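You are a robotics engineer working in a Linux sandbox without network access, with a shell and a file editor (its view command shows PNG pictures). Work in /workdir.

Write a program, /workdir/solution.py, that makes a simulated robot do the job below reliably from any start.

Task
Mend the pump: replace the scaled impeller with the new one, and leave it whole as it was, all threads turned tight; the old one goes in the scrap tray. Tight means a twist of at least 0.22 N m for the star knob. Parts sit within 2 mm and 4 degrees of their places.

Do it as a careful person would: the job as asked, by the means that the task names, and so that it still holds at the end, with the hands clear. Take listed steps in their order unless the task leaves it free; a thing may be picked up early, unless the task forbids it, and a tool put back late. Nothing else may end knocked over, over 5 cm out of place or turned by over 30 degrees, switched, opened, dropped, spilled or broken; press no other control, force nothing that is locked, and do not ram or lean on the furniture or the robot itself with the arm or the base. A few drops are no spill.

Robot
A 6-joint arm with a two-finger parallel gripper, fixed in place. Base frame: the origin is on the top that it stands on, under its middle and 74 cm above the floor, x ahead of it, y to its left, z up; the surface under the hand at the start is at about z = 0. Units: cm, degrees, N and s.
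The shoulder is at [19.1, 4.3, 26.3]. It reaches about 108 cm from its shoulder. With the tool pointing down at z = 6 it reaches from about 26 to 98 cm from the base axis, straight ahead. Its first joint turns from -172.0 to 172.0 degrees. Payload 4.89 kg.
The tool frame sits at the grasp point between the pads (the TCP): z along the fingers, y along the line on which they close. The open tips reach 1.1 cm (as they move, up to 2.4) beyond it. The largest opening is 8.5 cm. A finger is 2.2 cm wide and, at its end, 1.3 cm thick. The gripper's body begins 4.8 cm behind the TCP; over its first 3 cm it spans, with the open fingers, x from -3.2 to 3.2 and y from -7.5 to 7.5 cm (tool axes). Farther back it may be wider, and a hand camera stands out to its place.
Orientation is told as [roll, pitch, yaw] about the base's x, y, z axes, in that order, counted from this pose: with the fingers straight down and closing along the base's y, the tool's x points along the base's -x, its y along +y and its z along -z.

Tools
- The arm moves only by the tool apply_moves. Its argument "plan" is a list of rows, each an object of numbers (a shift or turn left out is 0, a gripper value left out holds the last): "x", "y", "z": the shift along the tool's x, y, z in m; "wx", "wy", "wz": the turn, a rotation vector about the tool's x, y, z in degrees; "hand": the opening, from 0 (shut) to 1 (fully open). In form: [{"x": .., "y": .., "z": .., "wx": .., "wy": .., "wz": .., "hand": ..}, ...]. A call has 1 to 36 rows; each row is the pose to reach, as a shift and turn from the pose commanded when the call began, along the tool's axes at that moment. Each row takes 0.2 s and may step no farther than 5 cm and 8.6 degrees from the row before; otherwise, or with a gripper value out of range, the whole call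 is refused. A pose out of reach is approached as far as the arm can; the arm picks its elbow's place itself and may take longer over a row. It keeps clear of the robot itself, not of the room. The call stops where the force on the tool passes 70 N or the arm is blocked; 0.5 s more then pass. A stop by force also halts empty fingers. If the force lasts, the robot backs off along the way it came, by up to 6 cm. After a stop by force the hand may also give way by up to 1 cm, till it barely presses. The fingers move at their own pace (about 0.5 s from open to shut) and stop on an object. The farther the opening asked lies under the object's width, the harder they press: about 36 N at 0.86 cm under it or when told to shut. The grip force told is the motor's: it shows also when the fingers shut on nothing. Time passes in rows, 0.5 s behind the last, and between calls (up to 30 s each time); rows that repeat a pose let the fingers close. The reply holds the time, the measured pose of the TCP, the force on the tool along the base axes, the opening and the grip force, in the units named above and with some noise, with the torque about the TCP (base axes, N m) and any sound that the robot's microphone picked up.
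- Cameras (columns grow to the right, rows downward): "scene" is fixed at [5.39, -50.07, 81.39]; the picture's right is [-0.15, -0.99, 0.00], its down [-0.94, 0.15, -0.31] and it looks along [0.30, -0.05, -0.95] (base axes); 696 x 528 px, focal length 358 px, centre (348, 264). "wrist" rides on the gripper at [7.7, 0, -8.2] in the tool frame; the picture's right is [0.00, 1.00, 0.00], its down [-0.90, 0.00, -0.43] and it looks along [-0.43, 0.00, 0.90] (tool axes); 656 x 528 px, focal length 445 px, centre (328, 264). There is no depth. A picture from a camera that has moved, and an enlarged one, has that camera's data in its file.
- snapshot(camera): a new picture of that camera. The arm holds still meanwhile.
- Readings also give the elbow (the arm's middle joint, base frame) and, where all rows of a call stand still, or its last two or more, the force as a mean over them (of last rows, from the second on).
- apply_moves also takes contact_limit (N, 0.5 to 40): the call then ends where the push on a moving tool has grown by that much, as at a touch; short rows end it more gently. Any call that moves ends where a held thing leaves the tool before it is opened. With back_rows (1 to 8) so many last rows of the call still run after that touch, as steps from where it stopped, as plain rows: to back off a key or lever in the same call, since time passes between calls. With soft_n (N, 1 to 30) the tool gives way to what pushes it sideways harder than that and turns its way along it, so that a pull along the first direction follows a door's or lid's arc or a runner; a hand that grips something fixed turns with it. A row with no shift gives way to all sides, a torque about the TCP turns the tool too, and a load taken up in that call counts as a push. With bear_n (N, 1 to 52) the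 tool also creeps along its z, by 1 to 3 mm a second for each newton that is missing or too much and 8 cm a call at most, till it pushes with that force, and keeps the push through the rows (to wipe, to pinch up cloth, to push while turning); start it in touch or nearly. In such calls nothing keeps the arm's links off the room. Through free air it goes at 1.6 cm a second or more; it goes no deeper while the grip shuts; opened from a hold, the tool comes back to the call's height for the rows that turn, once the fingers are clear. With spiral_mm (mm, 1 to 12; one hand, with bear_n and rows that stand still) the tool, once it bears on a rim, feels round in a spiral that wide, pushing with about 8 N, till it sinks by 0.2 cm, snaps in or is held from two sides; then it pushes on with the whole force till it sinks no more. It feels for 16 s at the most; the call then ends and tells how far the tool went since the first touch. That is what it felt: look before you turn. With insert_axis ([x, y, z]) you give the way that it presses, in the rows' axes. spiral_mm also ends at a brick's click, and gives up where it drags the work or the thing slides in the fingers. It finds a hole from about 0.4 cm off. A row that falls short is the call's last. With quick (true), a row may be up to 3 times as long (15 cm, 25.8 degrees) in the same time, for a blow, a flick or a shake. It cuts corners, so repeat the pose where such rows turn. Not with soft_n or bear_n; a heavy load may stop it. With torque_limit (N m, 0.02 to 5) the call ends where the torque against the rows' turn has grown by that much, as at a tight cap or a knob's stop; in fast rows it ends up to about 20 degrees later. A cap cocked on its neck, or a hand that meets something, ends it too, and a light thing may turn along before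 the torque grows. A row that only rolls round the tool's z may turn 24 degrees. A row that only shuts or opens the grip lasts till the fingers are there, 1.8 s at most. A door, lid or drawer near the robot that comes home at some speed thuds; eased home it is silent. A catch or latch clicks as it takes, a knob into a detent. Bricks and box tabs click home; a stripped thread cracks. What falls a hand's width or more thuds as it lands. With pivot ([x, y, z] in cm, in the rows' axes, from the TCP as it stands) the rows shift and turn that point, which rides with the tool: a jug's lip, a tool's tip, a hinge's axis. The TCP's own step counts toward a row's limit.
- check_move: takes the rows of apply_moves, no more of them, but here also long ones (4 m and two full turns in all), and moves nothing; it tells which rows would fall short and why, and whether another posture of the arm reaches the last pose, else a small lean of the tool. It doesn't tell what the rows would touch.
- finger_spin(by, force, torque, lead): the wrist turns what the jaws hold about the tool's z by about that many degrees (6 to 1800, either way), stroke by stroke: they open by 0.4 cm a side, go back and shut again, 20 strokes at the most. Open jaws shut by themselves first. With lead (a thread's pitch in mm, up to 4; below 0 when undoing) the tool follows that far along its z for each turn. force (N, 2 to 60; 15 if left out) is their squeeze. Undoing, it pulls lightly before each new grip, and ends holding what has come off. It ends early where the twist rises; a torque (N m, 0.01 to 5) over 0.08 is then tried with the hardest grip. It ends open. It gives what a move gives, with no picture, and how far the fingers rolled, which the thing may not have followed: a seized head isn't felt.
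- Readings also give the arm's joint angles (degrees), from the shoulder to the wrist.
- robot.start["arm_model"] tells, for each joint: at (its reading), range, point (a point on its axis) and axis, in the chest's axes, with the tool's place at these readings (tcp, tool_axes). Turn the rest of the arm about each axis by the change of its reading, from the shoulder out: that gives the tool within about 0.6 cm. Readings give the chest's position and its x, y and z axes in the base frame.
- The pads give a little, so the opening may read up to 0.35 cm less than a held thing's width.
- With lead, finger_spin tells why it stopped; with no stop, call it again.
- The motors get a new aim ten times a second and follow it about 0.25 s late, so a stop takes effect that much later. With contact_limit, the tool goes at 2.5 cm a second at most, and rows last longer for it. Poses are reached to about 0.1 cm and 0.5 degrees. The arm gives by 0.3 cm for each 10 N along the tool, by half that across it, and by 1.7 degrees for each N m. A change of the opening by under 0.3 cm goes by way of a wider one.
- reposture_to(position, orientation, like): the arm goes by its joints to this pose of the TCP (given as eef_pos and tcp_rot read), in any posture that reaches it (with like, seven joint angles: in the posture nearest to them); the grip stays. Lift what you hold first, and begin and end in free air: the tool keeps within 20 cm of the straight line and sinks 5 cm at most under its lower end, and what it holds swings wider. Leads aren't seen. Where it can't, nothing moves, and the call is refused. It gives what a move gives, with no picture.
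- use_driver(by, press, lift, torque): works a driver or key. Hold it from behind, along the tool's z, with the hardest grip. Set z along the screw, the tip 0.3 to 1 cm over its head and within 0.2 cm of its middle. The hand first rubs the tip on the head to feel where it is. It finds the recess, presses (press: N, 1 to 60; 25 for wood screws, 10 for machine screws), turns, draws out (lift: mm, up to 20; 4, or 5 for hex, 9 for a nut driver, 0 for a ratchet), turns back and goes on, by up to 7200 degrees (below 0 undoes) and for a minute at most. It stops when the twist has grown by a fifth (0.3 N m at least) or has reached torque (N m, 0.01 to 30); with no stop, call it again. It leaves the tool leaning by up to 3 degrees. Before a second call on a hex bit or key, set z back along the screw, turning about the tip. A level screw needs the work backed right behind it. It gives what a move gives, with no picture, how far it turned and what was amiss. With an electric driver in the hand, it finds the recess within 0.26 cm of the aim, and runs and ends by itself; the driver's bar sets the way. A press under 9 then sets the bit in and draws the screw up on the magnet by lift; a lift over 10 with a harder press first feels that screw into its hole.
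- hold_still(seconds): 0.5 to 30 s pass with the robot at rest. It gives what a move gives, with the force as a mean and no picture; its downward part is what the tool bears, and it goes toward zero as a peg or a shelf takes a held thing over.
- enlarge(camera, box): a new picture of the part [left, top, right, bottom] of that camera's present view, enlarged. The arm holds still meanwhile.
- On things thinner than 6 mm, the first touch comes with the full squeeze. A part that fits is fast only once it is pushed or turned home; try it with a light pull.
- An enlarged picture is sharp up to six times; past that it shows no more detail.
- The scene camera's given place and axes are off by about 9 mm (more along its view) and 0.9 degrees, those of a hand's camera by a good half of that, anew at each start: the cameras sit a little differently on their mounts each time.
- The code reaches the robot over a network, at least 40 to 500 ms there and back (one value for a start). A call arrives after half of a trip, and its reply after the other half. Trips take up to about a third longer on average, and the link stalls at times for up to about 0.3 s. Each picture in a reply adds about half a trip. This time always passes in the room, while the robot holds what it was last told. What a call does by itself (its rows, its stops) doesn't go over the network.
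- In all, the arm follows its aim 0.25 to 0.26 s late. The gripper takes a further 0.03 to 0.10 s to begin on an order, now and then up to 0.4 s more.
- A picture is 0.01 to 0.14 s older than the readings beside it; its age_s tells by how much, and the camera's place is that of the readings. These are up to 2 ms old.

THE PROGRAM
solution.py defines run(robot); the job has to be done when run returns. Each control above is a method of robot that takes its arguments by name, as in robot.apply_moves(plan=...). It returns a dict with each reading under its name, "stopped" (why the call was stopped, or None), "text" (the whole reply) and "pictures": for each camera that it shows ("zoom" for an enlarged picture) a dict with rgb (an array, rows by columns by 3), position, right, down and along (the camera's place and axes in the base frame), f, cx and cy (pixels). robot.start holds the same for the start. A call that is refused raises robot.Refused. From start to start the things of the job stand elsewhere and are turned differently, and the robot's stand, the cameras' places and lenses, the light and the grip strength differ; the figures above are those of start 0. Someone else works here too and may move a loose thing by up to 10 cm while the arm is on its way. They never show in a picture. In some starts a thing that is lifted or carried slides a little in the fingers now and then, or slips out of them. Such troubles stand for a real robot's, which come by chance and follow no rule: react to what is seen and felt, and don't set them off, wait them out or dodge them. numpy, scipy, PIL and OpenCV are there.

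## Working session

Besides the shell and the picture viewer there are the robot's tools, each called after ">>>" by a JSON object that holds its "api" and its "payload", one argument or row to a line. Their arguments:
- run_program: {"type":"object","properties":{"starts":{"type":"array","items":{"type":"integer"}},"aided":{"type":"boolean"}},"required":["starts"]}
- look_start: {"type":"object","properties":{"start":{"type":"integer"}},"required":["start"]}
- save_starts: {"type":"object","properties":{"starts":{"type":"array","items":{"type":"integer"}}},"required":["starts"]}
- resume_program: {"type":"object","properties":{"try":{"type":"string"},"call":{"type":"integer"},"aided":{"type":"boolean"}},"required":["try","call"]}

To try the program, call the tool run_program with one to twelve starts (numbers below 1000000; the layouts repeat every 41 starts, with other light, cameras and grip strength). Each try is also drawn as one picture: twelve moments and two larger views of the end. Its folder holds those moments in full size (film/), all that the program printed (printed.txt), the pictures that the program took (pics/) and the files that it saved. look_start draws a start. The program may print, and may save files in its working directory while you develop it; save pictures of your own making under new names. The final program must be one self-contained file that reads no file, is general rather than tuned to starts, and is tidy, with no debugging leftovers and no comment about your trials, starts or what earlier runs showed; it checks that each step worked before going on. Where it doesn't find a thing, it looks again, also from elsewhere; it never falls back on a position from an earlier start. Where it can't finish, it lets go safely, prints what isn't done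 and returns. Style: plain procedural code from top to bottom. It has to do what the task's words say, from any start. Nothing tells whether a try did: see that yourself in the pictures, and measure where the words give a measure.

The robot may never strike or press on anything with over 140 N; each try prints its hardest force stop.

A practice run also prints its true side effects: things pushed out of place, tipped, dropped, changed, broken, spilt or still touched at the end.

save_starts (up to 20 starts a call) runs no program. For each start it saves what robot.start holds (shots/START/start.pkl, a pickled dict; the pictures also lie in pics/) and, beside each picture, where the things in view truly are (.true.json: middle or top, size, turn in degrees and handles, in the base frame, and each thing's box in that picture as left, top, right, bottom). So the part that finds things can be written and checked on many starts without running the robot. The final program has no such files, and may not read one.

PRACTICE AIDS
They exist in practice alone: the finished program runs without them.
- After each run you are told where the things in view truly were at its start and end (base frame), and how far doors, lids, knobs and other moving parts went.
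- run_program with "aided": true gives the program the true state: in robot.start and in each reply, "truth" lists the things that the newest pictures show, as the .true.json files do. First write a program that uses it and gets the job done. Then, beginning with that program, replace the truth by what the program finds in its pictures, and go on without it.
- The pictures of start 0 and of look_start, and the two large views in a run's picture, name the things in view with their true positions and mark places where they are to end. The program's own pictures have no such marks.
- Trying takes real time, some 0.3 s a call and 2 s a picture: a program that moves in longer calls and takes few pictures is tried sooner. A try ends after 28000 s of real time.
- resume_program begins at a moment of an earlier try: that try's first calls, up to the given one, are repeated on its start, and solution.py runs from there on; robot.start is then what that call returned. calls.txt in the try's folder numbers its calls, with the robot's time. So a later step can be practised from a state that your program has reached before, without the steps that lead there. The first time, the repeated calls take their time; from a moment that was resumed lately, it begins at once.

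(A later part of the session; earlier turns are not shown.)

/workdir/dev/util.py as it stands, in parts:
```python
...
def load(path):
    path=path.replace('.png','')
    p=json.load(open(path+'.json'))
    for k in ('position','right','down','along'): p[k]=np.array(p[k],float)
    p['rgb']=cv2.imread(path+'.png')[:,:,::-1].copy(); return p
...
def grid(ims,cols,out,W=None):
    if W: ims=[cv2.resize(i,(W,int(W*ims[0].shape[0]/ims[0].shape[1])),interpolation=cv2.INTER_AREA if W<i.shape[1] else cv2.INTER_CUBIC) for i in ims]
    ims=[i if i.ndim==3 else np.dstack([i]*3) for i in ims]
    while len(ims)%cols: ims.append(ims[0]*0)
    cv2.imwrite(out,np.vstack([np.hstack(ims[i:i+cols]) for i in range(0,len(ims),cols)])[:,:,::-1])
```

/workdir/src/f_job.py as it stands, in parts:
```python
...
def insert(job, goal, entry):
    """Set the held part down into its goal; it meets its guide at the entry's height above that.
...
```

```bash
cd /workdir && sed -n 146,175p runs/015_start43/log.txt | cut -c1-260; echo ......; sed -n 316,340p runs/015_start55/log.txt | cut -c1-260; echo ....;  sed -n 143,162p runs/015_start74/log.txt | cut -c1-260; echo ....;  sed -n 195,225p runs/015_start70/log.txt | cut -c1-260
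```

```text
        #68 snaps wrist
      <refit new impeller -> 0.04 pose=(11.58 -65.12 0.03 y-0.0 t0.0,-0.0)
      #69 apply 1  t144 [11.62, -65.12, 7.43] [0.2, 0.1, 0.3] F [-0.6, 0.7, 0.5] Tz -0.02 w 4.76 j7 -97.1 
    <reach_round new impeller -> True 
    #70 apply 1  t145 [11.62, -65.13, 7.47] [0.3, 0.1, 0.3] F [0.0, 0.0, 0.1] Tz -0.04 w 2.09 j7 -97.1 
    #71 apply 3 {'contact_limit': 15} t146 [11.54, -65.13, 8.96] [0.2, 0.1, 0.3] F [0.1, 0.7, -1.4] Tz 0.01 w 2.09 j7 -97.2 
      TRUE new impeller [11.4, -65.1] y0.0 t0 z1.5
      #72 snaps wrist
    <check_grip -> 0.93 grasp=(-0.17 -0.06 -7.36 y-0.3 t-0.1,0.3) part=(11.36 -65.16 1.60 y-0.0 t-0.0,0.1)
  <pick_up -> None 
  #73 apply 15  t149 [11.56, -65.21, 20.57] [0.2, 0.1, 0.3] F [-0.3, 0.2, -0.2] Tz 0.02 w 0.0 j7 -97.2 stopped in row 7: the held thing left the tool; the commanded pose is now the measured one
      TRUE new impeller [11.4, -65.3] y0.0 t0 z0.0
EVENT a part has slipped out of the fingers
  #74 apply 5  t151 [11.49, -65.3, 29.9] [0.1, 0.1, 0.3] F [0.0, -1.2, -0.6] Tz 0.02 w 0.0 j7 -97.2 
  #75 snaps wrist
  >pick_up new impeller
    #76 apply 4  t153 [11.27, -65.1, 20.51] [-0.1, 0.0, -0.2] F [0.7, 0.8, -0.7] Tz 0.02 w 4.75 j7 -97.0 
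    #77 snaps wrist
      <search_upright new impeller [11.38, -65.24, 0.0] 14 -> [[0.79 (11.49 -65.25 0.00 y-0.0 t-0.0,-0.0)]] 
    <spot new impeller 14 -> True pose=(11.49 -65.25 0.00 y-0.0 t0.0,-0.0)
    #78 apply 1  t155 [11.55, -65.18, 19.54] [0.0, 0.1, -0.2] F [0.4, 0.3, -0.2] Tz -0.03 w 4.75 j7 -96.7 
      #79 apply 16 {'contact_limit': 5} t159 [11.48, -65.39, 11.88] [-0.1, 0.0, 0.3] F [0.0, -0.6, 0.0] Tz 0.03 w 4.75 j7 -97.3 
        #80 snaps wrist
      <refit new impeller -> 0.05 pose=(11.49 -65.30 0.01 y-0.0 t0.0,-0.0)
      #81 apply 9 {'contact_limit': 5} t162 [11.46, -65.35, 7.3] [-0.1, 0.0, 0.3] F [0.1, 0.1, 0.3] Tz -0.01 w 4.75 j7 -97.3 
        #82 snaps wrist
      <refit new impeller -> 0.02 pose=(11.49 -65.32 0.03 y-0.0 t0.0,-0.0)
      #83 apply 1  t164 [11.52, -65.34, 7.41] [-0.1, 0.1, -0.2] F [-0.2, 0.2, 0.9] Tz 0.01 w 4.75 j7 -96.7 
    <reach_round new impeller -> True 
    #84 apply 1  t165 [11.51, -65.33, 7.4] [0.0, 0.0, -0.2] F [0.2, 0.0, 1.1] Tz -0.01 w 2.08 j7 -96.7 
......
      TRUE new impeller [50.2, 30.4] y-155.0 t1 z17.0
  <check_grip -> 0.92 grasp=(0.03 0.00 -7.83 y-75.3 t-0.2,-0.1) part=(50.14 30.38 17.17 y22.3 t0.3,-0.4)
  >park
    <parking_place new impeller -> [50.07, 11.48, 0.0] 
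    #149 apply 11  t284 [51.48, 16.22, 35.9] [0.1, 0.2, 75.3] F [-0.2, -0.5, -1.2] Tz 0.02 w 2.08 j7 -71.7 
      TRUE new impeller [51.5, 16.3] y-177.0 t0 z27.6
    #150 snaps wrist
      TRUE new impeller [51.5, 16.2] y-177.0 t0 z27.6
    <is_bare [50.07, 11.48, 0.0] 3.50 -> True 
    #151 apply 5  t286 [50.26, 11.54, 25.0] [0.1, 0.2, 75.4] F [-0.3, 0.3, -0.8] Tz 0.01 w 2.08 j7 -77.7 
      TRUE new impeller [50.3, 11.6] y-177.0 t0 z16.7
      #152 apply 20 {'contact_limit': 4.0} t291 [50.03, 11.58, 15.27] [-0.3, 0.0, 75.4] F [-0.1, 0.0, -0.4] Tz 0.01 w 2.08 j7 -77.7 
      TRUE new impeller [50.1, 11.6] y-177.0 t0 z6.9
      #153 apply 11 {'contact_limit': 4.0} t293 [50.01, 11.51, 12.42] [-0.3, 0.0, 75.4] F [-0.1, 0.9, 0.2] Tz -0.01 w 0.01 j7 -77.8 stopped in row 7: the held thing left the tool; the commanded pose is now the measured one
      TRUE new impeller [55.0, 12.7] y173.0 t62 z-2.2
    !lower RuntimeError('a part has slipped out of the fingers')
  !park RuntimeError('a part has slipped out of the fingers')
EVENT a part has slipped out of the fingers
  #154 apply 9  t296 [49.97, 11.49, 30.02] [0.0, 0.2, 75.4] F [0.5, 1.2, -0.1] Tz -0.03 w 0.01 j7 -77.8 
  #155 snaps wrist
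  >pick_up new impeller
    #156 apply 4  t298 [50.09, 11.78, 19.72] [0.0, 0.2, 75.4] F [0.5, -0.5, -0.1] Tz 0.01 w 4.72 j7 -77.4 
    #157 snaps wrist
      <search_upright new impeller [50.06, 11.53, 0.0] 14 -> [] 
    <spot new impeller 14 -> False pose=(50.06 11.53 4.59 y0.1 t-0.2,-0.1)
....
      #67 apply 9 {'contact_limit': 5} t125 [60.44, -43.52, 7.43] [0.0, -0.1, 29.9] F [0.5, -0.4, 0.1] Tz -0.02 w 4.76 j7 -79.7 
        #68 snaps wrist
      <refit new impeller -> 0.04 pose=(60.50 -43.54 0.01 y-0.0 t0.0,-0.0)
      #69 apply 1  t126 [60.5, -43.61, 7.43] [0.0, -0.1, 29.9] F [0.3, 0.4, -0.2] Tz 0.0 w 4.76 j7 -79.7 
    <reach_round new impeller -> True 
    #70 apply 1  t127 [60.5, -43.6, 7.45] [0.1, -0.1, 29.9] F [-0.7, 0.4, 0.0] Tz -0.01 w 2.07 j7 -79.7 
      TRUE new impeller [60.6, -43.6] y-7.0 t0 z0.0
    #71 apply 4 {'contact_limit': 15} t128 [60.47, -43.55, 8.85] [0.0, -0.1, 29.9] F [0.7, -0.4, -1.8] Tz -0.01 w 2.07 j7 -79.7 
      TRUE new impeller [60.6, -43.5] y-6.0 t0 z1.4
      #72 snaps wrist
    <check_grip -> 0.99 grasp=(0.03 -0.02 -7.38 y-29.9 t0.1,0.1) part=(60.51 -43.55 1.47 y-0.0 t-0.0,0.1)
  <pick_up -> None 
  #73 apply 15  t132 [61.28, -34.12, 25.18] [-0.4, 0.4, 35.9] F [0.4, 0.2, 0.1] Tz 0.02 w 0.0 j7 -79.3 stopped in row 13: the held thing left the tool; the commanded pose is now the measured one
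      TRUE new impeller [54.3, -36.4] y74.0 t130 z-3.0
EVENT a part has slipped out of the fingers
  #74 apply 3  t133 [61.19, -34.21, 29.87] [-0.1, -0.2, 35.8] F [0.1, -0.2, 0.5] Tz -0.03 w 0.0 j7 -79.5 
  #75 snaps wrist
  >pick_up new impeller
    #76 apply 2  t134 [61.29, -34.27, 24.98] [0.1, -0.1, 35.8] F [-0.7, 0.2, -0.5] Tz -0.01 w 4.66 j7 -79.5 
    #77 snaps wrist
....
      <refit new impeller -> 0.03 pose=(39.24 -64.49 0.01 y-0.0 t0.0,-0.0)
      #93 apply 1  t170 [39.27, -64.44, 7.37] [0.1, 0.0, 165.2] F [1.0, 0.5, -0.1] Tz -0.01 w 4.77 j7 121.5 
    <reach_round new impeller -> True 
    #94 apply 1  t171 [39.27, -64.43, 7.38] [0.0, 0.0, 165.2] F [-0.7, 0.4, 1.3] Tz 0.02 w 2.08 j7 121.4 
      TRUE new impeller [39.3, -64.5] y-122.0 t0 z0.0
    #95 apply 4 {'contact_limit': 15} t172 [39.24, -64.35, 8.82] [0.1, 0.0, 165.2] F [-0.3, 0.0, -0.6] Tz -0.02 w 2.08 j7 121.5 
      TRUE new impeller [39.2, -64.3] y-123.0 t0 z0.4
      #96 snaps wrist
    <check_grip -> 0.95 grasp=(-0.06 -0.02 -8.36 y-165.2 t0.0,0.0) part=(39.30 -64.36 0.46 y0.0 t0.0,0.1)
    #97 apply 3 {'contact_limit': 4.0} t176 [39.25, -64.34, 8.38] [0.1, 0.0, 165.2] F [-0.3, -0.5, 0.5] Tz -0.01 w 2.08 j7 121.5 stopped in row 3: the force on the tool changed by as much as was asked; the commanded pose now lies on the ro
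      TRUE new impeller [39.3, -64.4] y-123.0 t0 z0.0
    >let_go
      #98 apply 1  t177 [39.25, -64.34, 8.37] [0.1, 0.0, 165.2] F [0.1, 0.0, 0.2] Tz 0.0 w 3.63 j7 121.5 
      TRUE new impeller [39.3, -64.3] y-123.0 t0 z0.0
      #99 apply 2  t178 [39.3, -64.21, 12.81] [0.1, 0.0, 165.2] F [-0.1, 0.0, 0.2] Tz -0.02 w 3.63 j7 121.6 
    <let_go -> None 
  !pick_up RuntimeError('the new impeller does not come up with the fingers')
EVENT the new impeller does not come up with the fingers
  #100 apply 8  t180 [39.25, -64.4, 29.98] [0.1, 0.0, 165.2] F [0.0, 0.2, -0.2] Tz 0.0 w 3.63 j7 121.5 
  #101 snaps wrist
  >pick_up new impeller
    #102 apply 4  t182 [39.13, -64.41, 19.51] [-0.1, -0.1, 164.7] F [-1.0, -0.7, 0.6] Tz -0.01 w 4.78 j7 121.9 
    #103 snaps wrist
      <search_upright new impeller [39.31, -64.35, 0.0] 14 -> [[0.74 (39.26 -64.23 0.00 y-0.0 t-0.0,0.0)]] 
    <spot new impeller 14 -> True pose=(39.26 -64.23 0.00 y-0.0 t0.0,-0.0)
    #104 apply 1  t183 [39.23, -64.28, 19.61] [-0.1, -0.1, 164.7] F [-0.1, -0.3, -0.2] Tz -0.02 w 4.78 j7 122.0 
      #105 apply 16 {'contact_limit': 5} t186 [39.26, -64.33, 11.85] [-0.1, -0.1, 165.2] F [0.4, -0.1, 0.3] Tz -0.02 w 4.78 j7 121.5 
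        #106 snaps wrist
      <refit new impeller -> 0.02 pose=(39.25 -64.24 0.01 y-0.0 t0.0,-0.0)
      #107 apply 9 {'contact_limit': 5} t189 [39.26, -64.37, 7.44] [-0.1, -0.1, 165.2] F [-0.2, 0.4, 0.4] Tz -0.02 w 4.78 j7 121.5 
        #108 snaps wrist
```

```bash
cd /workdir && for s in 0 42 43 44 45 50 51 54 55 70 74; do echo == $s; grep -E ">pick_up|check_grip|EVENT|<spot" runs/015_start$s/log.txt | sed -E 's/.*>pick_up.*/\n P/; s/.*check_grip -> ([0-9.]+) grasp=\(([-0-9.]+) ([-0-9.]+) ([-0-9.]+) y[-0-9.]+ (t[-0-9.,]+)\).*/[\2 \4 \5]/; s/.*EVENT (.{20}).*/EV:\1/; s/.*<spot.*-> (True|False) pose=\(([-0-9.]+) ([-0-9.]+).*/\1(\2,\3)/' | tr '\n' ' ' | sed 's/ P/\n P/g' | cut -c1-220; echo; done; grep -h "TRUE" runs/015_start4[45]/log.txt | grep -o "scrap tray [^;]*" | sort | uniq -c
```

```text
== 0
True(30.63,-47.14) False(30.44,-64.95) True(15.63,-74.03)  
 P True(15.62,-74.09) [-0.05 -7.37 t0.3,-0.1] [-0.06 -7.35 t0.3,-0.1] [-0.07 -7.35 t0.3,-0.1]  
 P True(11.56,-64.89) [-0.02 -7.27 t-0.1,-0.3] EV:a part has slipped o  
 P False(20.21,-65.56) False(20.21,-65.56) False(20.21,-65.56) False(20.21,-65.56) False(20.21,-65.56) False(20.21,-65.56) False(20.21,-65.56) False(20.21,-65.56) False(20.21,-65.56) False(20.21,-65.56) EV:the new impell

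== 42
False(30.45,-64.95) False(30.45,-64.95) False(30.45,-64.95) True(23.29,-43.21) False(30.45,-64.95) True(23.94,-86.26)  
 P True(23.97,-86.29) [-0.18 -7.28 t0.2,-0.3] [-0.19 -7.28 t0.2,-0.3] [-0.19 -7.30 t0.2,-0.3]  
 P True(17.55,-78.95) [-0.15 -7.39 t0.1,0.1] [-0.16 -7.38 t0.1,0.1] [-0.15 -7.40 t0.1,0.1]  
 P True(17.45,-78.95) [-0.05 -7.27 t-0.2,-0.1] [-0.06 -7.25 t-0.2,-0.1] [-0.05 -7.27 t-0.2,-0.1]  
 P True(17.52,-78.92) [-0.06 -7.30 t-0.2,-0.0] [-0.07 -7.29 t-0.2,-0.0] EV:a part has slipped o 

== 43
True(15.55,-43.30) False(30.47,-64.97) True(13.12,-79.01)  
 P True(13.11,-79.12) [-0.21 -7.39 t0.2,0.1] [-0.23 -7.36 t0.2,0.1] [-0.22 -7.37 t0.2,0.1]  
 P True(11.61,-64.90) [-0.18 -7.38 t0.1,0.1] [-0.19 -7.36 t0.1,0.1] [-0.18 -8.16 t0.1,0.1]  
 P True(11.59,-65.08) [-0.17 -7.36 t-0.1,0.3] EV:a part has slipped o  
 P True(11.49,-65.25) [-0.18 -7.32 t-0.0,0.0] [-0.19 -7.31 t-0.0,-0.0] [-0.18 -7.31 t-0.0,0.0]  
 P True(11.64,-65.02) [-0.20 -7.32 t-0.0,0.0] [-0.21 -7.31 t-0.0,-0.0] [-0.20 -7.32 t-0.0,-0.0]  
 P True(11.63,-64.93) [-0.21 -7.37 t-0.0,0.0] [-0.21 -7.98 t-0.0,0.0] [-0.20 -7.99 t-0.0,0.0]  
 P True(11.56,-65.10) [-0.17 -7.37 t-0.0,0.0] [-0.17 -7.36 t-0.0,-0.0] [-0.17 -7.37 t-0.0,-0.0] 

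== 44
False(30.39,-65.03) False(30.39,-65.03) False(30.39,-65.03) True(25.03,-43.04) True(12.98,-70.24)  
 P True(13.02,-70.33) [0.01 -7.27 t-0.0,0.0] [0.01 -7.26 t-0.0,-0.0] [0.01 -7.27 t-0.0,-0.0]  
 P True(11.47,-65.13) [-0.02 -7.33 t-0.1,0.0] [-0.02 -7.33 t-0.1,0.0] [-0.02 -7.33 t-0.1,0.0]  
 P True(11.35,-65.20) [-0.01 -7.30 t-0.1,0.1] [-0.01 -7.29 t-0.1,0.1] [-0.01 -7.30 t-0.1,0.1]  
 P True(11.27,-65.22) [0.01 -7.25 t-0.3,0.2] [0.01 -7.25 t-0.3,0.2] [0.01 -7.26 t-0.3,0.2]  
 P True(11.32,-65.05) [-0.11 -7.30 t0.1,-0.2] [-0.12 -7.29 t0.1,-0.2] [-0.11 -7.30 t0.1,-0.2]  
 P True(11.30,-65.08) [-0.04 -7.26 t-0.1,0.1] [-0.05 -7.25 t-0.1,0.1] [-0.04 -7.26 t-0.1,0.1]  
 P True(11.48,-65.16) [0.07 -7.28 t-0.2,-0.2] [0.06 -7.27 t-0.2,-0.2] [0.07 -7.28 t-0.2,-0.2] 

== 45
True(18.62,-44.40) False(30.55,-64.98) True(33.03,-82.22)  
 P True(33.03,-82.18) [-0.17 -7.37 t0.0,0.2] [-0.17 -7.39 t0.0,0.2] [-0.16 -7.39 t0.0,0.2]  
 P True(17.63,-78.92) [-0.09 -7.29 t0.0,0.2] [-0.08 -7.30 t0.0,0.2] [-0.09 -7.29 t0.0,0.2]  
 P True(17.66,-78.91) [-0.16 -7.30 t-0.3,-0.0] [-0.15 -7.32 t-0.3,-0.0] [-0.16 -7.31 t-0.3,-0.0]  
 P True(17.69,-78.99) [-0.09 -7.32 t-0.2,0.1] [-0.09 -7.32 t-0.2,0.1] [-0.09 -7.32 t-0.2,0.1]  
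 P True(17.66,-78.89) [-0.15 -7.32 t-0.2,0.2] [-0.14 -7.34 t-0.2,0.2] [-0.16 -7.32 t-0.2,0.2]  
 P True(17.71,-79.02) [-0.05 -7.32 t-0.3,0.2] [-0.03 -7.34 t-0.3,0.2] [-0.01 -7.88 t-0.3,0.2]  
 P True(17.75,-78.83) [-0.08 -7.36 t0.1,0.0] [-0.06 -7.37 t0.1,0.0] [-0.06 -7.94 t0.1,0.0] 

== 50
True(29.66,22.59) False(49.92,20.45) True(72.34,7.54)  
 P True(72.39,7.70) [-0.15 -7.47 t-0.1,0.2] [-0.16 -7.46 t-0.1,0.2] [-0.15 -7.47 t-0.1,0.2]  
 P True(68.80,20.43) [-0.07 -7.39 t0.0,0.0] [-0.07 -7.39 t0.0,0.0] [-0.07 -7.39 t0.0,0.0]  
 P True(68.79,20.48) [-0.03 -7.36 t0.1,-0.2] [-0.03 -7.36 t0.1,-0.2] [-0.03 -7.36 t0.1,-0.2]  
 P True(68.76,20.53) [-0.16 -7.33 t0.2,0.3] [-0.17 -7.32 t0.2,0.3] [-0.16 -7.33 t0.2,0.3]  
 P True(68.76,20.51) [0.07 -7.55 t0.2,-0.2] [0.06 -7.55 t0.2,-0.2] [0.07 -7.55 t0.2,-0.2]  
 P True(68.90,20.42) [-0.14 -7.39 t0.2,0.0] [-0.14 -7.39 t0.2,0.0] [-0.13 -7.39 t0.2,0.0]  
 P True(68.92,20.45) [-0.11 -7.36 t0.1,-0.1] [-0.11 -7.36 t0.1,-0.1] [-0.11 -7.36 t0.1,-0.1] 

== 51
True(33.36,28.16) False(49.93,30.49) False(49.93,30.49) True(68.68,6.13)  
 P True(68.69,6.17) [-0.00 -7.61 t-0.1,-0.4] [-0.01 -7.59 t-0.1,-0.4] [-0.01 -7.60 t-0.1,-0.4]  
 P True(68.90,30.51) [-0.21 -7.39 t0.2,0.0] [-0.22 -7.39 t0.2,0.0] [-0.21 -7.39 t0.2,0.0]  
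 P True(68.80,30.59) [-0.03 -7.44 t0.0,-0.3] [-0.04 -7.43 t0.0,-0.3] [-0.03 -7.44 t0.0,-0.3]  
 P True(68.81,30.56) [-0.03 -7.35 t-0.1,0.1] [-0.04 -7.34 t-0.1,0.1] [-0.03 -7.35 t-0.1,0.1]  
 P True(68.78,30.65) [-0.09 -7.31 t-0.3,-0.0] [-0.10 -7.31 t-0.3,-0.0] [-0.09 -7.32 t-0.3,-0.0]  
 P True(68.83,30.60) [-0.13 -7.37 t-0.3,-0.1] [-0.13 -7.36 t-0.3,-0.1] [-0.13 -7.37 t-0.3,-0.1]  
 P True(68.82,30.51) [-0.12 -7.37 t-0.1,0.1] [-0.13 -7.37 t-0.1,0.1] [-0.12 -7.37 t-0.1,0.1] 

== 54
True(38.48,16.66) False(54.97,25.41) True(83.54,14.31)  
 P True(83.50,14.35) [0.07 -7.43 t-0.3,-0.1] [0.06 -7.39 t-0.3,-0.1] [0.08 -7.43 t-0.3,-0.1]  
 P True(73.93,25.41) [-0.04 -7.43 t0.2,-0.1] [-0.07 -7.39 t0.2,-0.1] [-0.05 -7.42 t0.2,-0.1]  
 P True(74.09,25.36) [0.02 -7.31 t-0.3,0.1] [-0.00 -7.27 t-0.3,0.1] [0.01 -7.30 t-0.3,0.1]  
 P True(73.99,25.42) [0.02 -7.37 t0.0,-0.2] [0.01 -7.33 t0.0,-0.2] [0.03 -7.37 t0.0,-0.2]  
 P True(73.84,25.41) [-0.00 -7.42 t-0.2,0.3] [-0.02 -7.39 t-0.2,0.3] [-0.00 -7.43 t-0.2,0.3]  
 P True(73.92,25.38) [-0.03 -7.41 t-0.1,0.2] [-0.04 -7.38 t-0.1,0.2] [-0.03 -7.42 t-0.1,0.2]  
 P True(73.95,25.39) [-0.03 -7.25 t0.2,-0.1] [-0.05 -7.22 t0.2,-0.1] [-0.03 -7.25 t0.2,-0.1] 

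== 55
True(35.30,20.44) True(50.11,16.07)  
 P True(50.09,16.03) [-0.09 -7.32 t-0.3,-0.1] [-0.07 -7.35 t-0.3,-0.1] [-0.07 -7.35 t-0.3,-0.1]  
 P True(50.16,11.39) True(59.42,10.73) True(59.40,10.72) [-0.04 -7.43 t-0.0,0.1] [-0.04 -7.43 t-0.0,0.1] [-0.05 -7.43 t-0.0,0.1]  
 P True(50.16,11.48) [-0.10 -7.35 t-0.0,0.0] [-0.09 -7.35 t-0.0,0.0] [-0.09 -7.35 t-0.0,0.0]  
 P True(50.10,11.57) [-0.04 -7.24 t0.4,0.2] [-0.03 -7.26 t0.4,0.2] [-0.03 -7.26 t0.4,0.2]  
 P True(50.23,11.48) [-0.19 -7.36 t-0.0,0.1] [-0.19 -7.36 t-0.0,0.1] [-0.19 -7.36 t-0.0,0.1]  
 P True(50.15,11.46) [0.02 -7.42 t-0.2,-0.1] [0.03 -7.83 t-0.2,-0.1] EV:a part has slipped o  
 P False(50.06,11.53) False(50.06,11.53) False(50.06,11.53) False(50.06,11.53) False(50.06,11.53) False(50.06,11.53) False(50.06,11.53) False(50.06,11.53) False(50.06,11.53) False(50.06,11.53) EV:the new impeller was 

== 70
True(15.10,-35.52) True(53.52,-53.48)  
 P True(53.46,-53.51) [-0.07 -7.43 t0.2,0.0] [-0.08 -7.42 t0.2,0.0] [-0.08 -7.42 t0.2,0.0]  
 P True(39.30,-64.48) [-0.02 -7.36 t0.1,-0.0] [-0.01 -7.36 t0.1,0.0] [-0.01 -7.37 t0.1,0.0]  
 P True(39.38,-64.45) [-0.07 -7.39 t-0.1,-0.2] [-0.07 -7.39 t-0.1,-0.2] [-0.07 -7.39 t-0.1,-0.2]  
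 P True(39.27,-64.50) [-0.06 -8.36 t0.0,0.0] EV:the new impeller doe  
 P True(39.26,-64.23) [-0.01 -7.45 t0.1,-0.1] [-0.02 -7.44 t0.1,-0.1] [-0.01 -7.45 t0.1,-0.1]  
 P True(39.15,-64.27) [-0.08 -7.36 t-0.1,0.2] [-0.09 -7.35 t-0.1,0.2] [-0.08 -7.36 t-0.1,0.2]  
 P True(39.34,-64.50) [-0.09 -7.38 t-0.3,-0.1] [-0.10 -7.38 t-0.3,-0.1] [-0.10 -7.38 t-0.3,-0.1] 

== 74
True(42.04,-12.68) False(60.42,-24.47) True(80.58,-43.91)  
 P True(80.61,-43.89) [0.11 -7.36 t-0.3,0.1] [0.10 -7.34 t-0.3,0.1] [0.11 -7.36 t-0.3,0.1]  
 P True(60.31,-43.55) [-0.08 -7.45 t0.0,-0.1] [-0.08 -7.44 t0.0,-0.1] [-0.08 -7.45 t0.0,-0.1]  
 P True(60.49,-43.51) [0.03 -7.38 t0.1,0.1] EV:a part has slipped o  
 P False(61.30,-34.19) False(61.30,-34.19) False(61.30,-34.19) False(61.30,-34.19) False(61.30,-34.19) False(61.30,-34.19) False(61.30,-34.19) False(61.30,-34.19) False(61.30,-34.19) False(61.30,-34.19) False(61.30,-34.1

      1 scrap tray [18.7, -44.5] y77.0 t0 z0.0
      1 scrap tray [25.2, -42.9] y62.0 t0 z0.0
```

```bash
cd /workdir && ls runs/015_start43 runs/015_start0/pics runs/015_start74/film | head -70; cat runs/015_start43/printed.txt | head; python - <<'E'
import pickle
s=pickle.load(open('shots/0/start.pkl','rb'))
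print(s['arm_model'])
E
cat dev/lib.py dev/util.py dev/mont.py; cat shots/0/pics/000_scene.true.json | head -c 2500
```

```text
runs/015_start0/pics:
000_scene.json
000_scene.png
000_wrist.json
000_wrist.png
001_scene.json
001_scene.png
002_zoom.json
002_zoom.png
003_zoom.json
003_zoom.png
005_zoom.json
005_zoom.png
008_wrist.json
008_wrist.png
010_wrist.json
010_wrist.png
013_wrist.json
013_wrist.png
015_wrist.json
015_wrist.png
018_wrist.json
018_wrist.png
022_wrist.json
022_wrist.png
025_wrist.json
025_wrist.png
029_wrist.json
029_wrist.png
031_wrist.json
031_wrist.png
036_wrist.json
036_wrist.png
039_wrist.json
039_wrist.png
041_wrist.json
041_wrist.png
047_wrist.json
047_wrist.png
053_wrist.json
053_wrist.png
057_wrist.json
057_wrist.png
059_wrist.json
059_wrist.png
064_wrist.json
064_wrist.png
068_wrist.json
068_wrist.png
070_wrist.json
070_wrist.png
072_wrist.json
072_wrist.png
074_wrist.json
074_wrist.png
078_wrist.json
078_wrist.png
083_wrist.json
083_wrist.png
087_wrist.json
087_wrist.png
091_wrist.json
091_wrist.png
095_wrist.json
095_wrist.png
099_wrist.json
099_wrist.png
103_wrist.json
103_wrist.png
105_wrist.json
{'at': [-72.01, 0.56, 0.0, 102.17, 102.73, 90.0, -71.94], 'range': [[-170.0, 170.0], [-95.0, 112.0], [0.0, 0.0], [2.0, 164.0], [-66.0, 273.0], [-170.0, 170.0], [-175.0, 175.0]], 'point': [[6.0, 0.0, 0.0], [19.13, 4.26, 0.0], [19.13, 4.26, 0.0], [6.79, -0.18, 42.5], [18.6, -36.55, 33.86], [30.68, -32.63, 33.86], [33.77, -42.14, 23.86]], 'axis': [[0.0, 0.0, 1.0], [0.9511, 0.3088, 0.0], [0.0, 0.0, 0.0], [0.9511, 0.3088, 0.0], [-0.9511, -0.3088, 0.0], [-0.3088, 0.9511, 0.0], [0.0, 0.0, -1.0]], 'slides': [False, False, False, False, False, False, False], 'tcp': [33.77, -42.14, 9.66], 'tool_axes': [[-1.0, 0.0013, 0.0], [0.0013, 1.0, 0.0], [0.0, 0.0, -1.0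]]}
import sys; sys.path.insert(0,'/workdir/dev')
from util import *
for _f in sorted(glob.glob('/workdir/src/*.py')): exec(compile(open(_f).read(),_f,'exec'))
np.set_printoptions(precision=2,suppress=True,linewidth=200)
def draw(view,items,crop=None,scale=1):
    im=view['picture']['rgb'].copy(); im=(im*(0.6+0.4*view['clear'][...,None])).astype(np.uint8)
    im=cv2.resize(im,None,fx=scale,fy=scale,interpolation=cv2.INTER_CUBIC); us=[]
    for shape,pose in items:
        P,n=outline(view,shape,pose); u=(project(view,place(pose,P))+0.5)*scale-0.5; us.append(u)
        for q in u: cv2.circle(im,tuple(np.round(q).astype(int)),1 if scale>1 else 0,(0,255,0),-1)
    if crop:
        u=np.vstack(us); c=(u.min(0)+u.max(0))/2 if len(u) else np.array([300,300]); im=cv2.getRectSubPix(im,(crop,crop),(float(round(c[0])),float(round(c[1]))))
    return im
import numpy as np, cv2, json, glob, pickle, re, os
def load(path):
    path=path.replace('.png','')
    p=json.load(open(path+'.json'))
    for k in ('position','right','down','along'): p[k]=np.array(p[k],float)
    p['rgb']=cv2.imread(path+'.png')[:,:,::-1].copy(); return p
def start_truth(s):
    return json.load(open(f'/workdir/shots/{s%41}/pics/000_scene.true.json'))['things']
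def grid(ims,cols,out,W=None):
    if W: ims=[cv2.resize(i,(W,int(W*ims[0].shape[0]/ims[0].shape[1])),interpolation=cv2.INTER_AREA if W<i.shape[1] else cv2.INTER_CUBIC) for i in ims]
    ims=[i if i.ndim==3 else np.dstack([i]*3) for i in ims]
    while len(ims)%cols: ims.append(ims[0]*0)
    cv2.imwrite(out,np.vstack([np.hstack(ims[i:i+cols]) for i in range(0,len(ims),cols)])[:,:,::-1])
import sys,cv2,numpy as np
out=sys.argv[1]; cols=int(sys.argv[2]); W=int(sys.argv[3]); fs=sys.argv[4:]
H=int(W*0.8); ims=[]
for f in fs:
    im=cv2.imread(f); s=min(W/im.shape[1],H/im.shape[0]); im=cv2.resize(im,None,fx=s,fy=s,interpolation=cv2.INTER_AREA if s<1 else cv2.INTER_CUBIC)
    c=np.zeros((H,W,3),np.uint8); c[:im.shape[0],:im.shape[1]]=im[:H,:W]
    cv2.putText(c,'/'.join(f.split('/')[-3::2])[-30:],(3,14),0,0.45,(0,255,255),1); ims.append(c)
while len(ims)%cols: ims.append(ims[0]*0)
cv2.imwrite(out,np.vstack([np.hstack(ims[i:i+cols]) for i in range(0,len(ims),cols)]))
{"time_s": 0.0, "things": [{"name": "new impeller", "centre": [15.7, -74.1, 3.5], "size": [7.0, 7.0, 7.0], "yaw": 5.0, "tilt": 0, "foot_top_z": [0.0, 7.0], "box": [432, 296, 465, 328]}, {"name": "pump cover", "centre": [30.5, -65.0, 13.1], "size": [15.6, 10.6, 5.0], "yaw": 90.0, "tilt": 0, "foot_top_z": [10.6, 15.6], "box": [363, 219, 432, 268]}, {"name": "star knob", "centre": [30.5, -71.6, 13.4], "size": [3.5, 3.8, 2.7], "yaw": 90.0, "tilt": 0, "foot_top_z": [12.0, 14.7], "box": [422, 224, 441, 243]}, {"name": "star knob", "centre": [30.5, -58.4, 13.4], "size": [3.5, 3.8, 2.7], "yaw": 90.0, "tilt": 0, "foot_top_z": [12.0, 14.7], "box": [359, 234, 377, 253]}, {"name": "scaled impeller", "centre": [30.5, -65.0, 9.4], "size": [7.0, 7.0, 7.0], "yaw": 90.0, "tilt": 0, "foot_top_z": [5.9, 12.9], "box": [394, 236, 406,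 243]}, {"name": "pump scrap", "top": [30.6, -47.4, 0.4], "size": [13.4, 11.4], "yaw": 173.0}, {"name": "scrap tray", "centre": [30.6, -47.4, 1.8], "size": [14.0, 12.0, 3.5], "yaw": 173.0, "tilt": 0, "foot_top_z": [0.0, 3.5], "box": [292, 238, 345, 300]}]}
```

```bash
cd /workdir && ls runs/015_start0 runs/015_start55/pics | tr '\n' ' ' | tail -c 600; for s in 0 55 74; do ls runs/015_start$s/pics/*wrist.png | tail -3; done; python dev/mont.py dev/a.png 3 560 $(ls runs/015_start0/pics/*wrist.png | tail -5 | head -1) $(ls runs/015_start55/pics/*wrist.png | tail -1) $(ls runs/015_start74/pics/*wrist.png | tail -1) $(ls runs/015_start74/film/* | tail -2) $(ls runs/015_start55/film/* | tail -1); ls runs/015_start74/film
```

```text
.json 153_wrist.png 155_wrist.json 155_wrist.png 160_wrist.json 160_wrist.png 166_wrist.json 166_wrist.png 169_wrist.json 169_wrist.png 171_wrist.json 171_wrist.png 176_wrist.json 176_wrist.png 178_wrist.json 178_wrist.png 180_wrist.json 180_wrist.png 186_wrist.json 186_wrist.png 188_wrist.json 188_wrist.png 190_wrist.json 190_wrist.png 192_wrist.json 192_wrist.png 196_wrist.json 196_wrist.png 200_wrist.json 200_wrist.png 204_wrist.json 204_wrist.png 208_wrist.json 208_wrist.png 212_wrist.json 212_wrist.png 215_wrist.json 215_wrist.png 219_wrist.json 219_wrist.png 221_wrist.json 221_wrist.png runs/015_start0/pics/099_wrist.png
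runs/015_start0/pics/103_wrist.png
runs/015_start0/pics/105_wrist.png
runs/015_start55/pics/215_wrist.png
runs/015_start55/pics/219_wrist.png
runs/015_start55/pics/221_wrist.png
runs/015_start74/pics/130_wrist.png
runs/015_start74/pics/134_wrist.png
runs/015_start74/pics/136_wrist.png
00_0s.png
01_6s.png
02_29s.png
03_51s.png
04_77s.png
05_90s.png
06_109s.png
07_122s.png
08_151s.png
09_170s.png
10_204s.png
11_220s.png
```

View /workdir/dev/a.png

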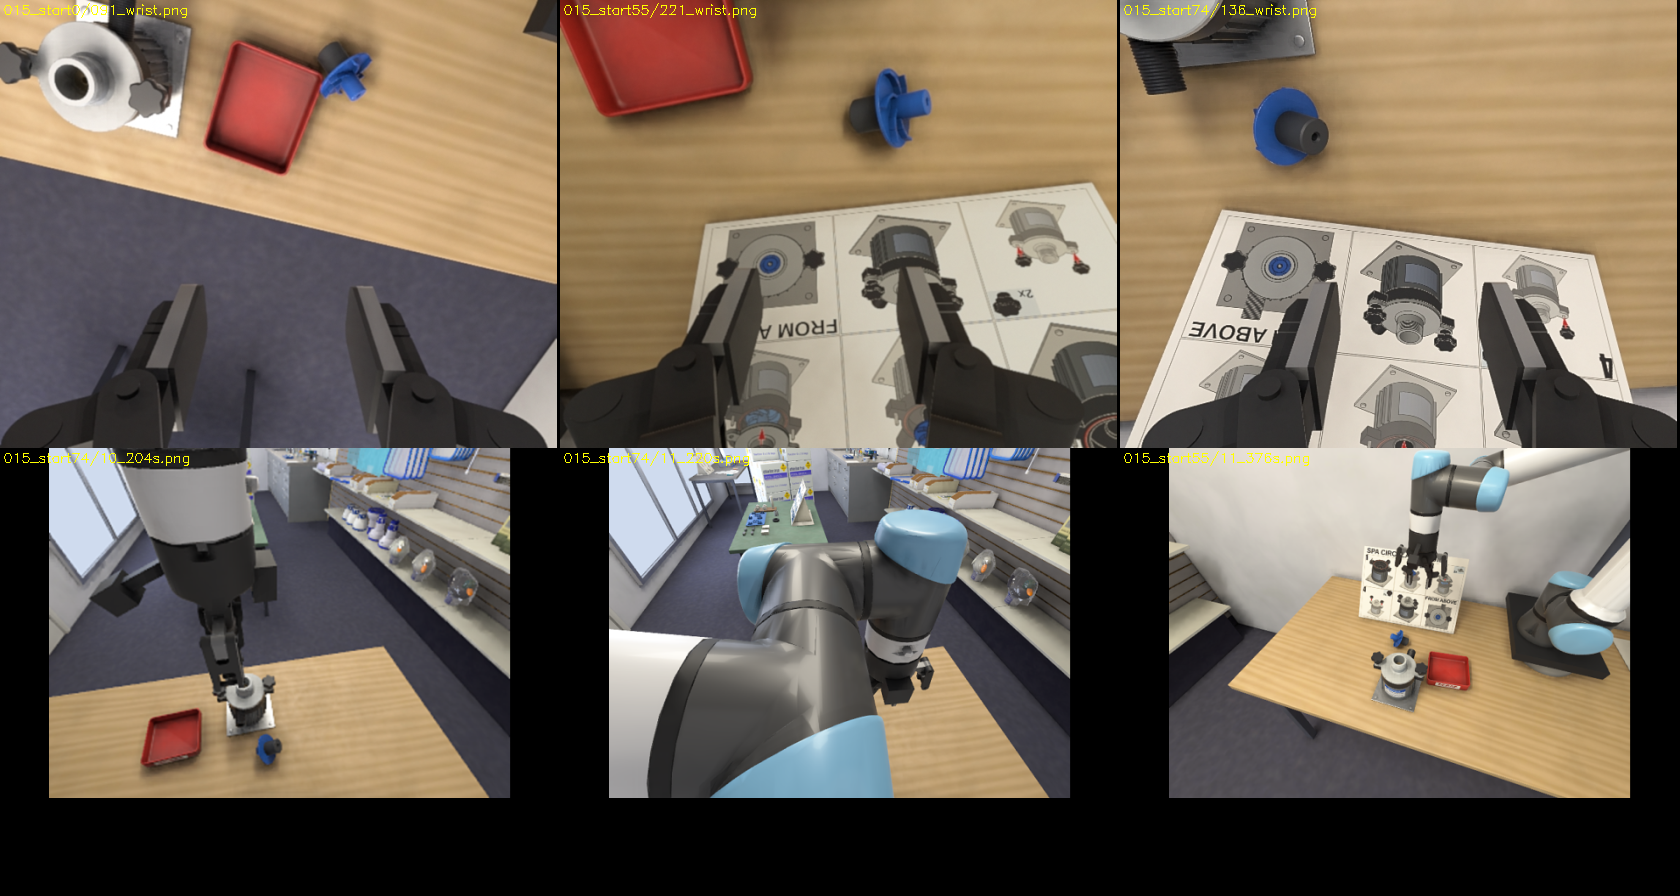

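```bash
cd /workdir && ls runs | tr '\n' ' '; grep -n ">scrap\|>fit_imp\|>lift_cover\|snaps" runs/014_start0/log.txt | awk '/>scrap/,/>fit_imp/' | cut -c1-50; ls runs/014_start0/pics/*wrist.png | wc -l; python - <<'E'
import sys; sys.path.insert(0,'dev')
from util import *
fs=sorted(glob.glob('runs/014_start0/pics/*wrist.png'))
ims=[]
for i,f in enumerate(fs[:48]):
    im=cv2.imread(f)[:,:,::-1].copy(); cv2.putText(im,f[-13:-10],(5,50),0,1.8,(255,255,0),3); ims.append(im)
grid(ims,8,'dev/a.png',220)
E
```

```text
003_start1 004_start12 005_start12 006_start12 007_start12 008_start12 009_start13 009_start18 009_start27 009_start29 009_start31 009_start33 009_start38 009_start7 010_start0 010_start31 010_start33 010_start7 011_start0 011_start27 011_start7 012_start0 012_start27 012_start31 012_start7 013_start31 013_start7 014_start0 014_start27 014_start31 014_start7 015_start0 015_start12 015_start42 015_start43 015_start44 015_start45 015_start50 015_start51 015_start54 015_start55 015_start70 015_start74 183:  >scrap scaled impeller
190:      #90 snaps wrist
195:    #92 snaps wrist
201:    #94 snaps wrist
210:        #98 snaps wrist
220:  >fit_impeller new impeller
65
```

View /workdir/dev/a.png

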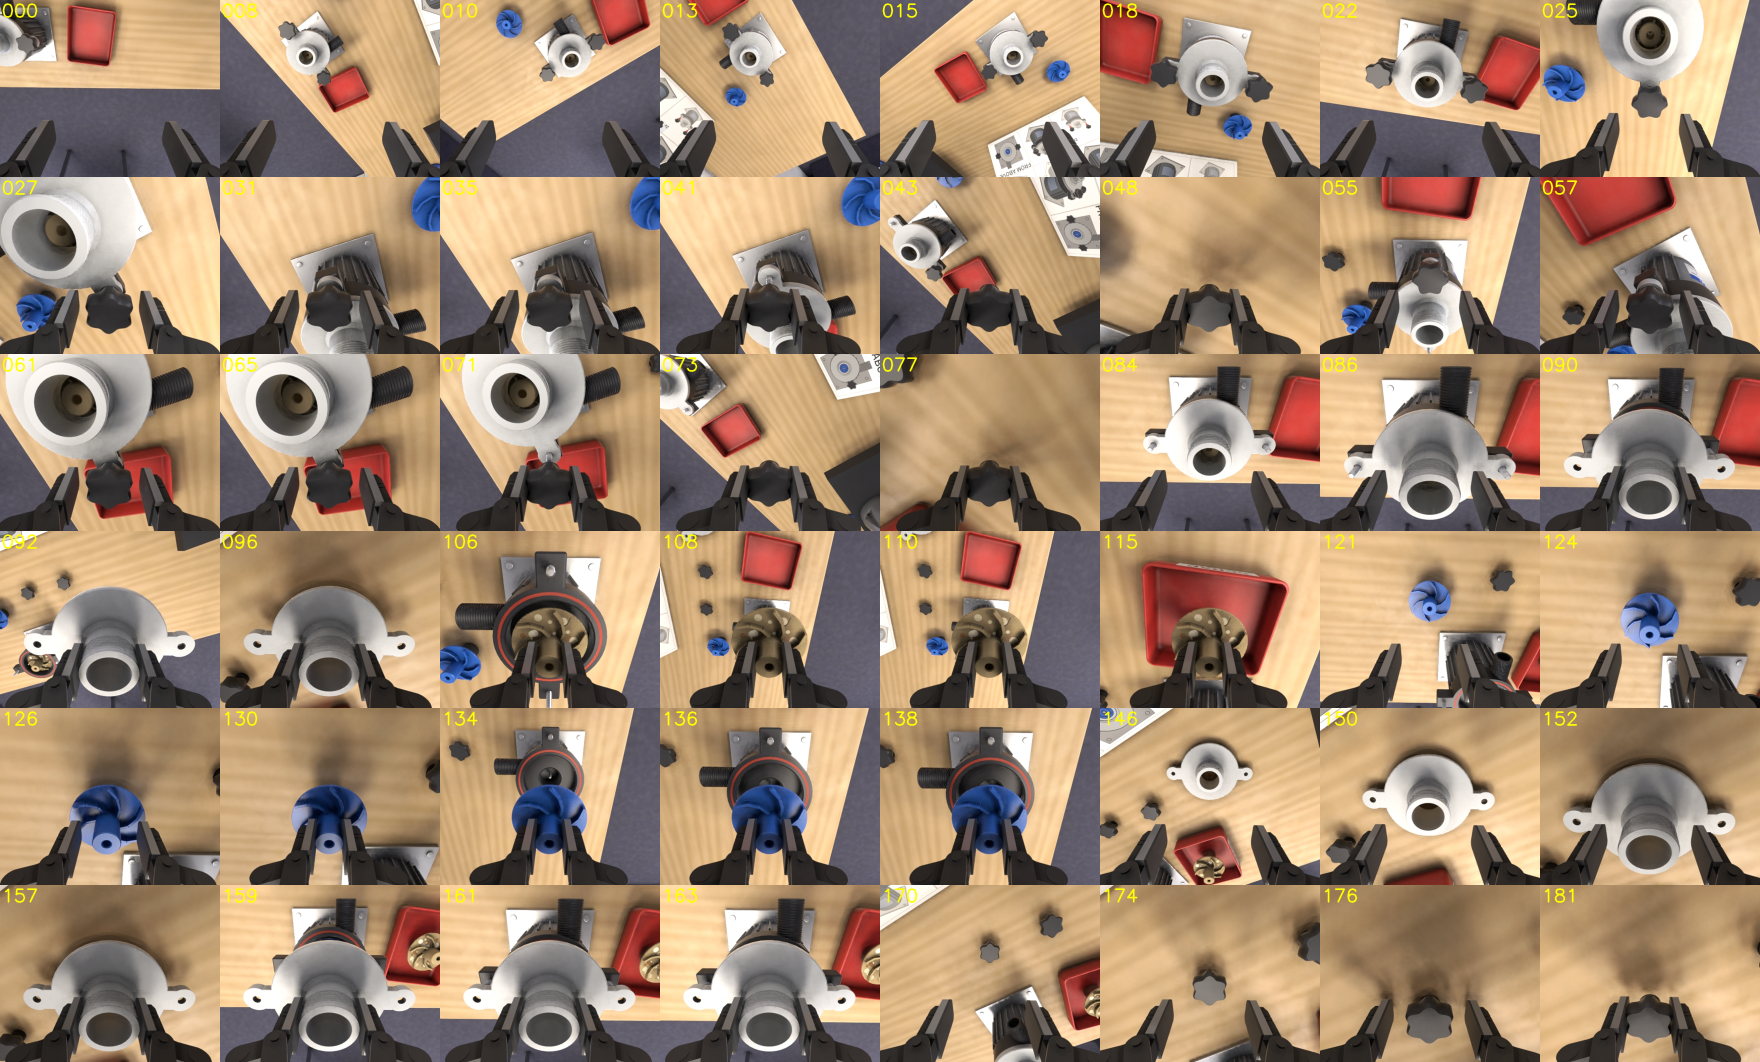

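```bash
cd /workdir && sed -n '60,230p' runs/015_start12/log.txt | grep -v "TWIST\|snaps" | sed -E 's/^ *//; s/apply //; s/, / /g; s/j7.*//' | awk '/^#/{ if (($2==3) && (++k%3)) next } {print}' | cut -c1-150 | head -90; grep TWIST runs/015_start12/log.txt | tail -1 | sed 's/np.float64//g' | tail -c 300
```

```text
TRUE star knob [43.4 25.5] y-173.0 t0 z12.0
TRUE star knob [43.4 25.5] y-171.0 t0 z12.0
#32 3  t77 [43.37 25.5 14.8] [0.2 0.0 -19.8] F [-0.7 -0.2 2.7] Tz -0.03 w 3.48 
TRUE star knob [43.4 25.5] y-170.0 t0 z12.0
TRUE star knob [43.4 25.5] y-168.0 t0 z12.0
TRUE star knob [43.4 25.5] y-167.0 t0 z12.0
#35 3  t81 [43.37 25.5 14.8] [0.2 0.0 -15.0] F [-0.6 -0.1 2.4] Tz -0.03 w 3.48 
TRUE star knob [43.4 25.5] y-165.0 t0 z12.0
TRUE star knob [43.4 25.5] y-164.0 t0 z12.0
TRUE star knob [43.4 25.5] y-162.0 t0 z12.0
#38 3  t85 [43.37 25.5 14.8] [0.1 0.0 -10.9] F [0.9 0.1 -0.1] Tz 0.01 w 3.48 
TRUE star knob [43.4 25.5] y-161.0 t0 z12.0
TRUE star knob [43.4 25.5] y-159.0 t0 z12.0
TRUE star knob [43.4 25.5] y-158.0 t0 z12.0
#41 3  t89 [43.37 25.49 14.8] [0.1 0.0 -6.1] F [3.3 0.3 2.3] Tz -0.07 w 3.48 
TRUE star knob [43.4 25.5] y-156.0 t0 z12.0
TRUE star knob [43.4 25.5] y-155.0 t0 z12.0
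TRUE star knob [43.4 25.5] y-153.0 t0 z12.0
#44 3  t93 [43.37 25.49 14.8] [0.1 0.0 -1.6] F [3.0 -0.9 1.9] Tz -0.02 w 3.48 
TRUE star knob [43.4 25.5] y-152.0 t0 z12.0
TRUE star knob [43.4 25.5] y-150.0 t0 z12.0
#46 1  t96 [43.27 25.5 14.7] [0.1 0.0 -0.1] F [-0.1 0.0 0.0] Tz -0.02 w 5.35 
#47 finge 0 {'by': -90 'force': 30 'lead': -1.0} t103 [43.42 25.36 14.74] [0.1 -0.1 89.9] F [-0.5 0.2 0.3] Tz -0.01 w 5.12 
TRUE star knob [43.4 25.5] y-60.0 t0 z12.0
<refit star knob 0.10 0.40 -> 0.04 pose=(43.36 25.50 12.01 y-0.1 t0.0,-0.0)
#49 1  t105 [43.32 25.48 14.86] [0.1 -0.1 89.9] F [-0.1 0.1 -0.2] Tz -0.01 w 5.12 
<centre_on_knob star knob -> None pose=(43.36 25.50 12.01 y-0.1 t0.0,-0.0)
#50 finge 0 {'by': 1800 'force': 30 'lead': 1.0 'torque': 0.3} t121 [43.47 25.47 14.85] [-0.1 -0.1 -2.6] F [-0.8 0.2 -0.1] Tz -0.03 w 5.17 
TRUE star knob [43.4 25.5] y147.0 t0 z12.0
<refit star knob 0.10 0.40 -> 0.03 pose=(43.34 25.51 11.98 y26.6 t0.0,0.0)
#52 1  t122 [43.37 25.49 14.73] [-0.2 -0.1 -2.6] F [-0.1 0.3 0.0] Tz 0.03 w 5.17 
<centre_on_knob star knob -> None pose=(43.34 25.51 11.98 y26.6 t0.0,0.0)
#53 1  t123 [43.38 25.5 14.84] [-0.1 -0.1 -3.5] F [-0.5 -0.1 0.6] Tz 0.0 w 5.17 
#54 1  t125 [43.37 25.49 14.85] [-0.2 -0.1 -3.5] F [1.2 -0.2 2.5] Tz -0.09 w 3.48 
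#56 3  t128 [43.36 25.49 14.82] [-0.2 -0.1 -1.1] F [6.6 0.9 0.0] Tz -0.03 w 3.48 
TRUE star knob [43.4 25.5] y148.0 t0 z12.0
TRUE star knob [43.4 25.5] y150.0 t0 z12.0
TRUE star knob [56.6 25.5] y-180.0 t0 z12.0 ; star knob [43.4 25.5] y151.0 t0 z12.0
#59 3  t132 [43.36 25.49 14.79] [-0.3 0.1 3.3] F [0.7 -6.1 -0.4] Tz -0.42 w 3.48 
TRUE star knob [43.4 25.5] y152.0 t0 z12.0
TRUE star knob [43.4 25.5] y154.0 t0 z12.0
TRUE star knob [43.4 25.5] y156.0 t0 z12.0
#62 3  t136 [43.36 25.48 14.79] [-0.2 0.0 7.9] F [-1.1 -6.2 -0.4] Tz -0.41 w 3.48 
TRUE star knob [43.4 25.5] y157.0 t0 z12.0
TRUE star knob [43.4 25.5] y159.0 t0 z12.0
TRUE star knob [43.4 25.5] y160.0 t0 z12.0
#65 3  t140 [43.37 25.48 14.79] [-0.1 0.0 12.8] F [2.6 -4.4 0.6] Tz 0.02 w 3.48 
TRUE star knob [43.4 25.5] y162.0 t0 z12.0
TRUE star knob [43.4 25.5] y164.0 t0 z12.0
TRUE star knob [43.4 25.5] y165.0 t0 z12.0
#68 3  t145 [43.37 25.48 14.78] [-0.1 0.1 17.1] F [-2.8 -3.7 2.5] Tz 0.04 w 3.48 
TRUE star knob [43.4 25.5] y167.0 t0 z12.0
TRUE star knob [43.4 25.5] y168.0 t0 z12.0
TRUE star knob [43.4 25.5] y170.0 t0 z12.0
#71 3  t149 [43.38 25.47 14.78] [-0.1 0.1 21.7] F [0.3 -8.2 0.2] Tz 0.06 w 3.48 
TRUE star knob [43.4 25.5] y171.0 t0 z12.0
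TRUE star knob [43.4 25.5] y173.0 t0 z12.0
TRUE star knob [43.4 25.5] y175.0 t0 z12.0
#74 3  t153 [43.37 25.48 14.78] [-0.3 0.0 26.1] F [3.3 -8.9 -0.4] Tz -0.16 w 3.48 
TRUE star knob [43.4 25.5] y176.0 t0 z12.0
#75 1  t154 [43.38 25.48 14.77] [-0.3 0.0 26.3] F [0.2 -0.1 -0.1] Tz 0.0 w 5.34 
#76 finge 0 {'by': 1800 'force': 30 'lead': 1.0 'torque': 0.3} t167 [43.37 25.48 14.78] [0.0 0.0 7.8] F [-0.5 0.2 0.3] Tz -0.04 w 5.16 
<refit star knob 0.10 0.40 -> 0.02 pose=(43.34 25.50 12.00 y37.0 t0.0,0.0)
#78 1  t168 [43.26 25.51 14.74] [0.0 0.0 7.8] F [0.9 0.3 -0.6] Tz 0.01 w 5.16 
<centre_on_knob star knob -> None pose=(43.34 25.50 12.00 y37.0 t0.0,0.0)
#79 1  t169 [43.39 25.47 14.76] [0.0 0.0 6.8] F [-0.2 -0.6 -0.1] Tz -0.01 w 5.16 
#80 1  t171 [43.37 25.48 14.88] [0.0 0.0 6.9] F [-2.0 1.3 3.9] Tz 0.3 w 3.47 
TRUE star knob [43.4 25.5] y155.0 t0 z12.0
#83 3  t175 [43.37 25.48 14.85] [0.0 0.2 1.4] F [3.3 1.0 -0.4] Tz 0.43 w 3.47 
TRUE star knob [43.4 25.5] y149.0 t0 z12.0
#86 3  t179 [43.36 25.49 14.83] [-0.3 -0.2 -4.3] F [3.9 2.4 -0.9] Tz 0.5 w 3.54 
TRUE star knob [43.4 25.5] y145.0 t0 z12.0
TRUE star knob [43.4 25.5] y143.0 t0 z12.0
#89 3  t183 [43.37 25.49 14.81] [-0.2 -0.1 -10.2] F [4.2 2.9 0.8] Tz 0.69 w 3.54 
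TRUE star knob [43.4 25.5] y142.0 t0 z12.0
TRUE star knob [43.4 25.5] y140.0 t0 z12.0
TRUE star knob [43.4 25.5] y139.0 t0 z12.0
#92 3  t188 [43.38 25.49 14.78] [0.0 0.2 -16.1] F [3.4 0.0 0.2] Tz 0.79 w 3.56 
TRUE star knob [43.4 25.5] y137.0 t0 z12.0
TRUE star knob [43.4 25.5] y135.0 t0 z12.0
TRUE star knob [43.4 25.5] y134.0 t0 z12.0
#95 3  t192 [43.38 25.49 14.78] [-0.2 0.3 -22.0] F [-1.4 -1.0 0.0] Tz 0.64 w 3.56 
TRUE star knob [43.4 25.5] y132.0 t0 z12.0
TRUE star knob [43.4 25.5] y130.0 t0 z12.0
TRUE star knob [43.4 25.5] y129.0 t0 z12.0
#98 3  t196 [43.38 25.49 14.78] [0.0 0.3 -27.7] F [0.3 -1.1 0.6] Tz 0.69 w 3.59 
TRUE star knob [43.4 25.5] y127.0 t0 z12.0
TRUE star knob [43.4 25.5] y126.0 t0 z12.0
TRUE star knob [43.4 25.5] y125.0 t0 z12.0
#101 3  t200 [43.38 25.5 14.77] [0.0 0.3 -33.7] F [5.3 1.5 -1.9] Tz 1.03 w 3.63 
4.8), 0.59), ((-46.6), 0.97), ((-48.8), 0.62), ((-50.9), 0.79), ((-52.9), 0.55), ((-55.0), 0.5), ((-56.9), 0.7), ((-58.9), 0.62), ((-61.0), 0.57), ((-63.2), 0.35), ((-65.1), 0.43), ((-67.1), 0.68), ((-68.9), 0.64), ((-71.0), 0.51), ((-72.7), 0.61), ((-75.1), 0.64), ((-77.1), 0.68), ((-79.1), 0.41)]
```

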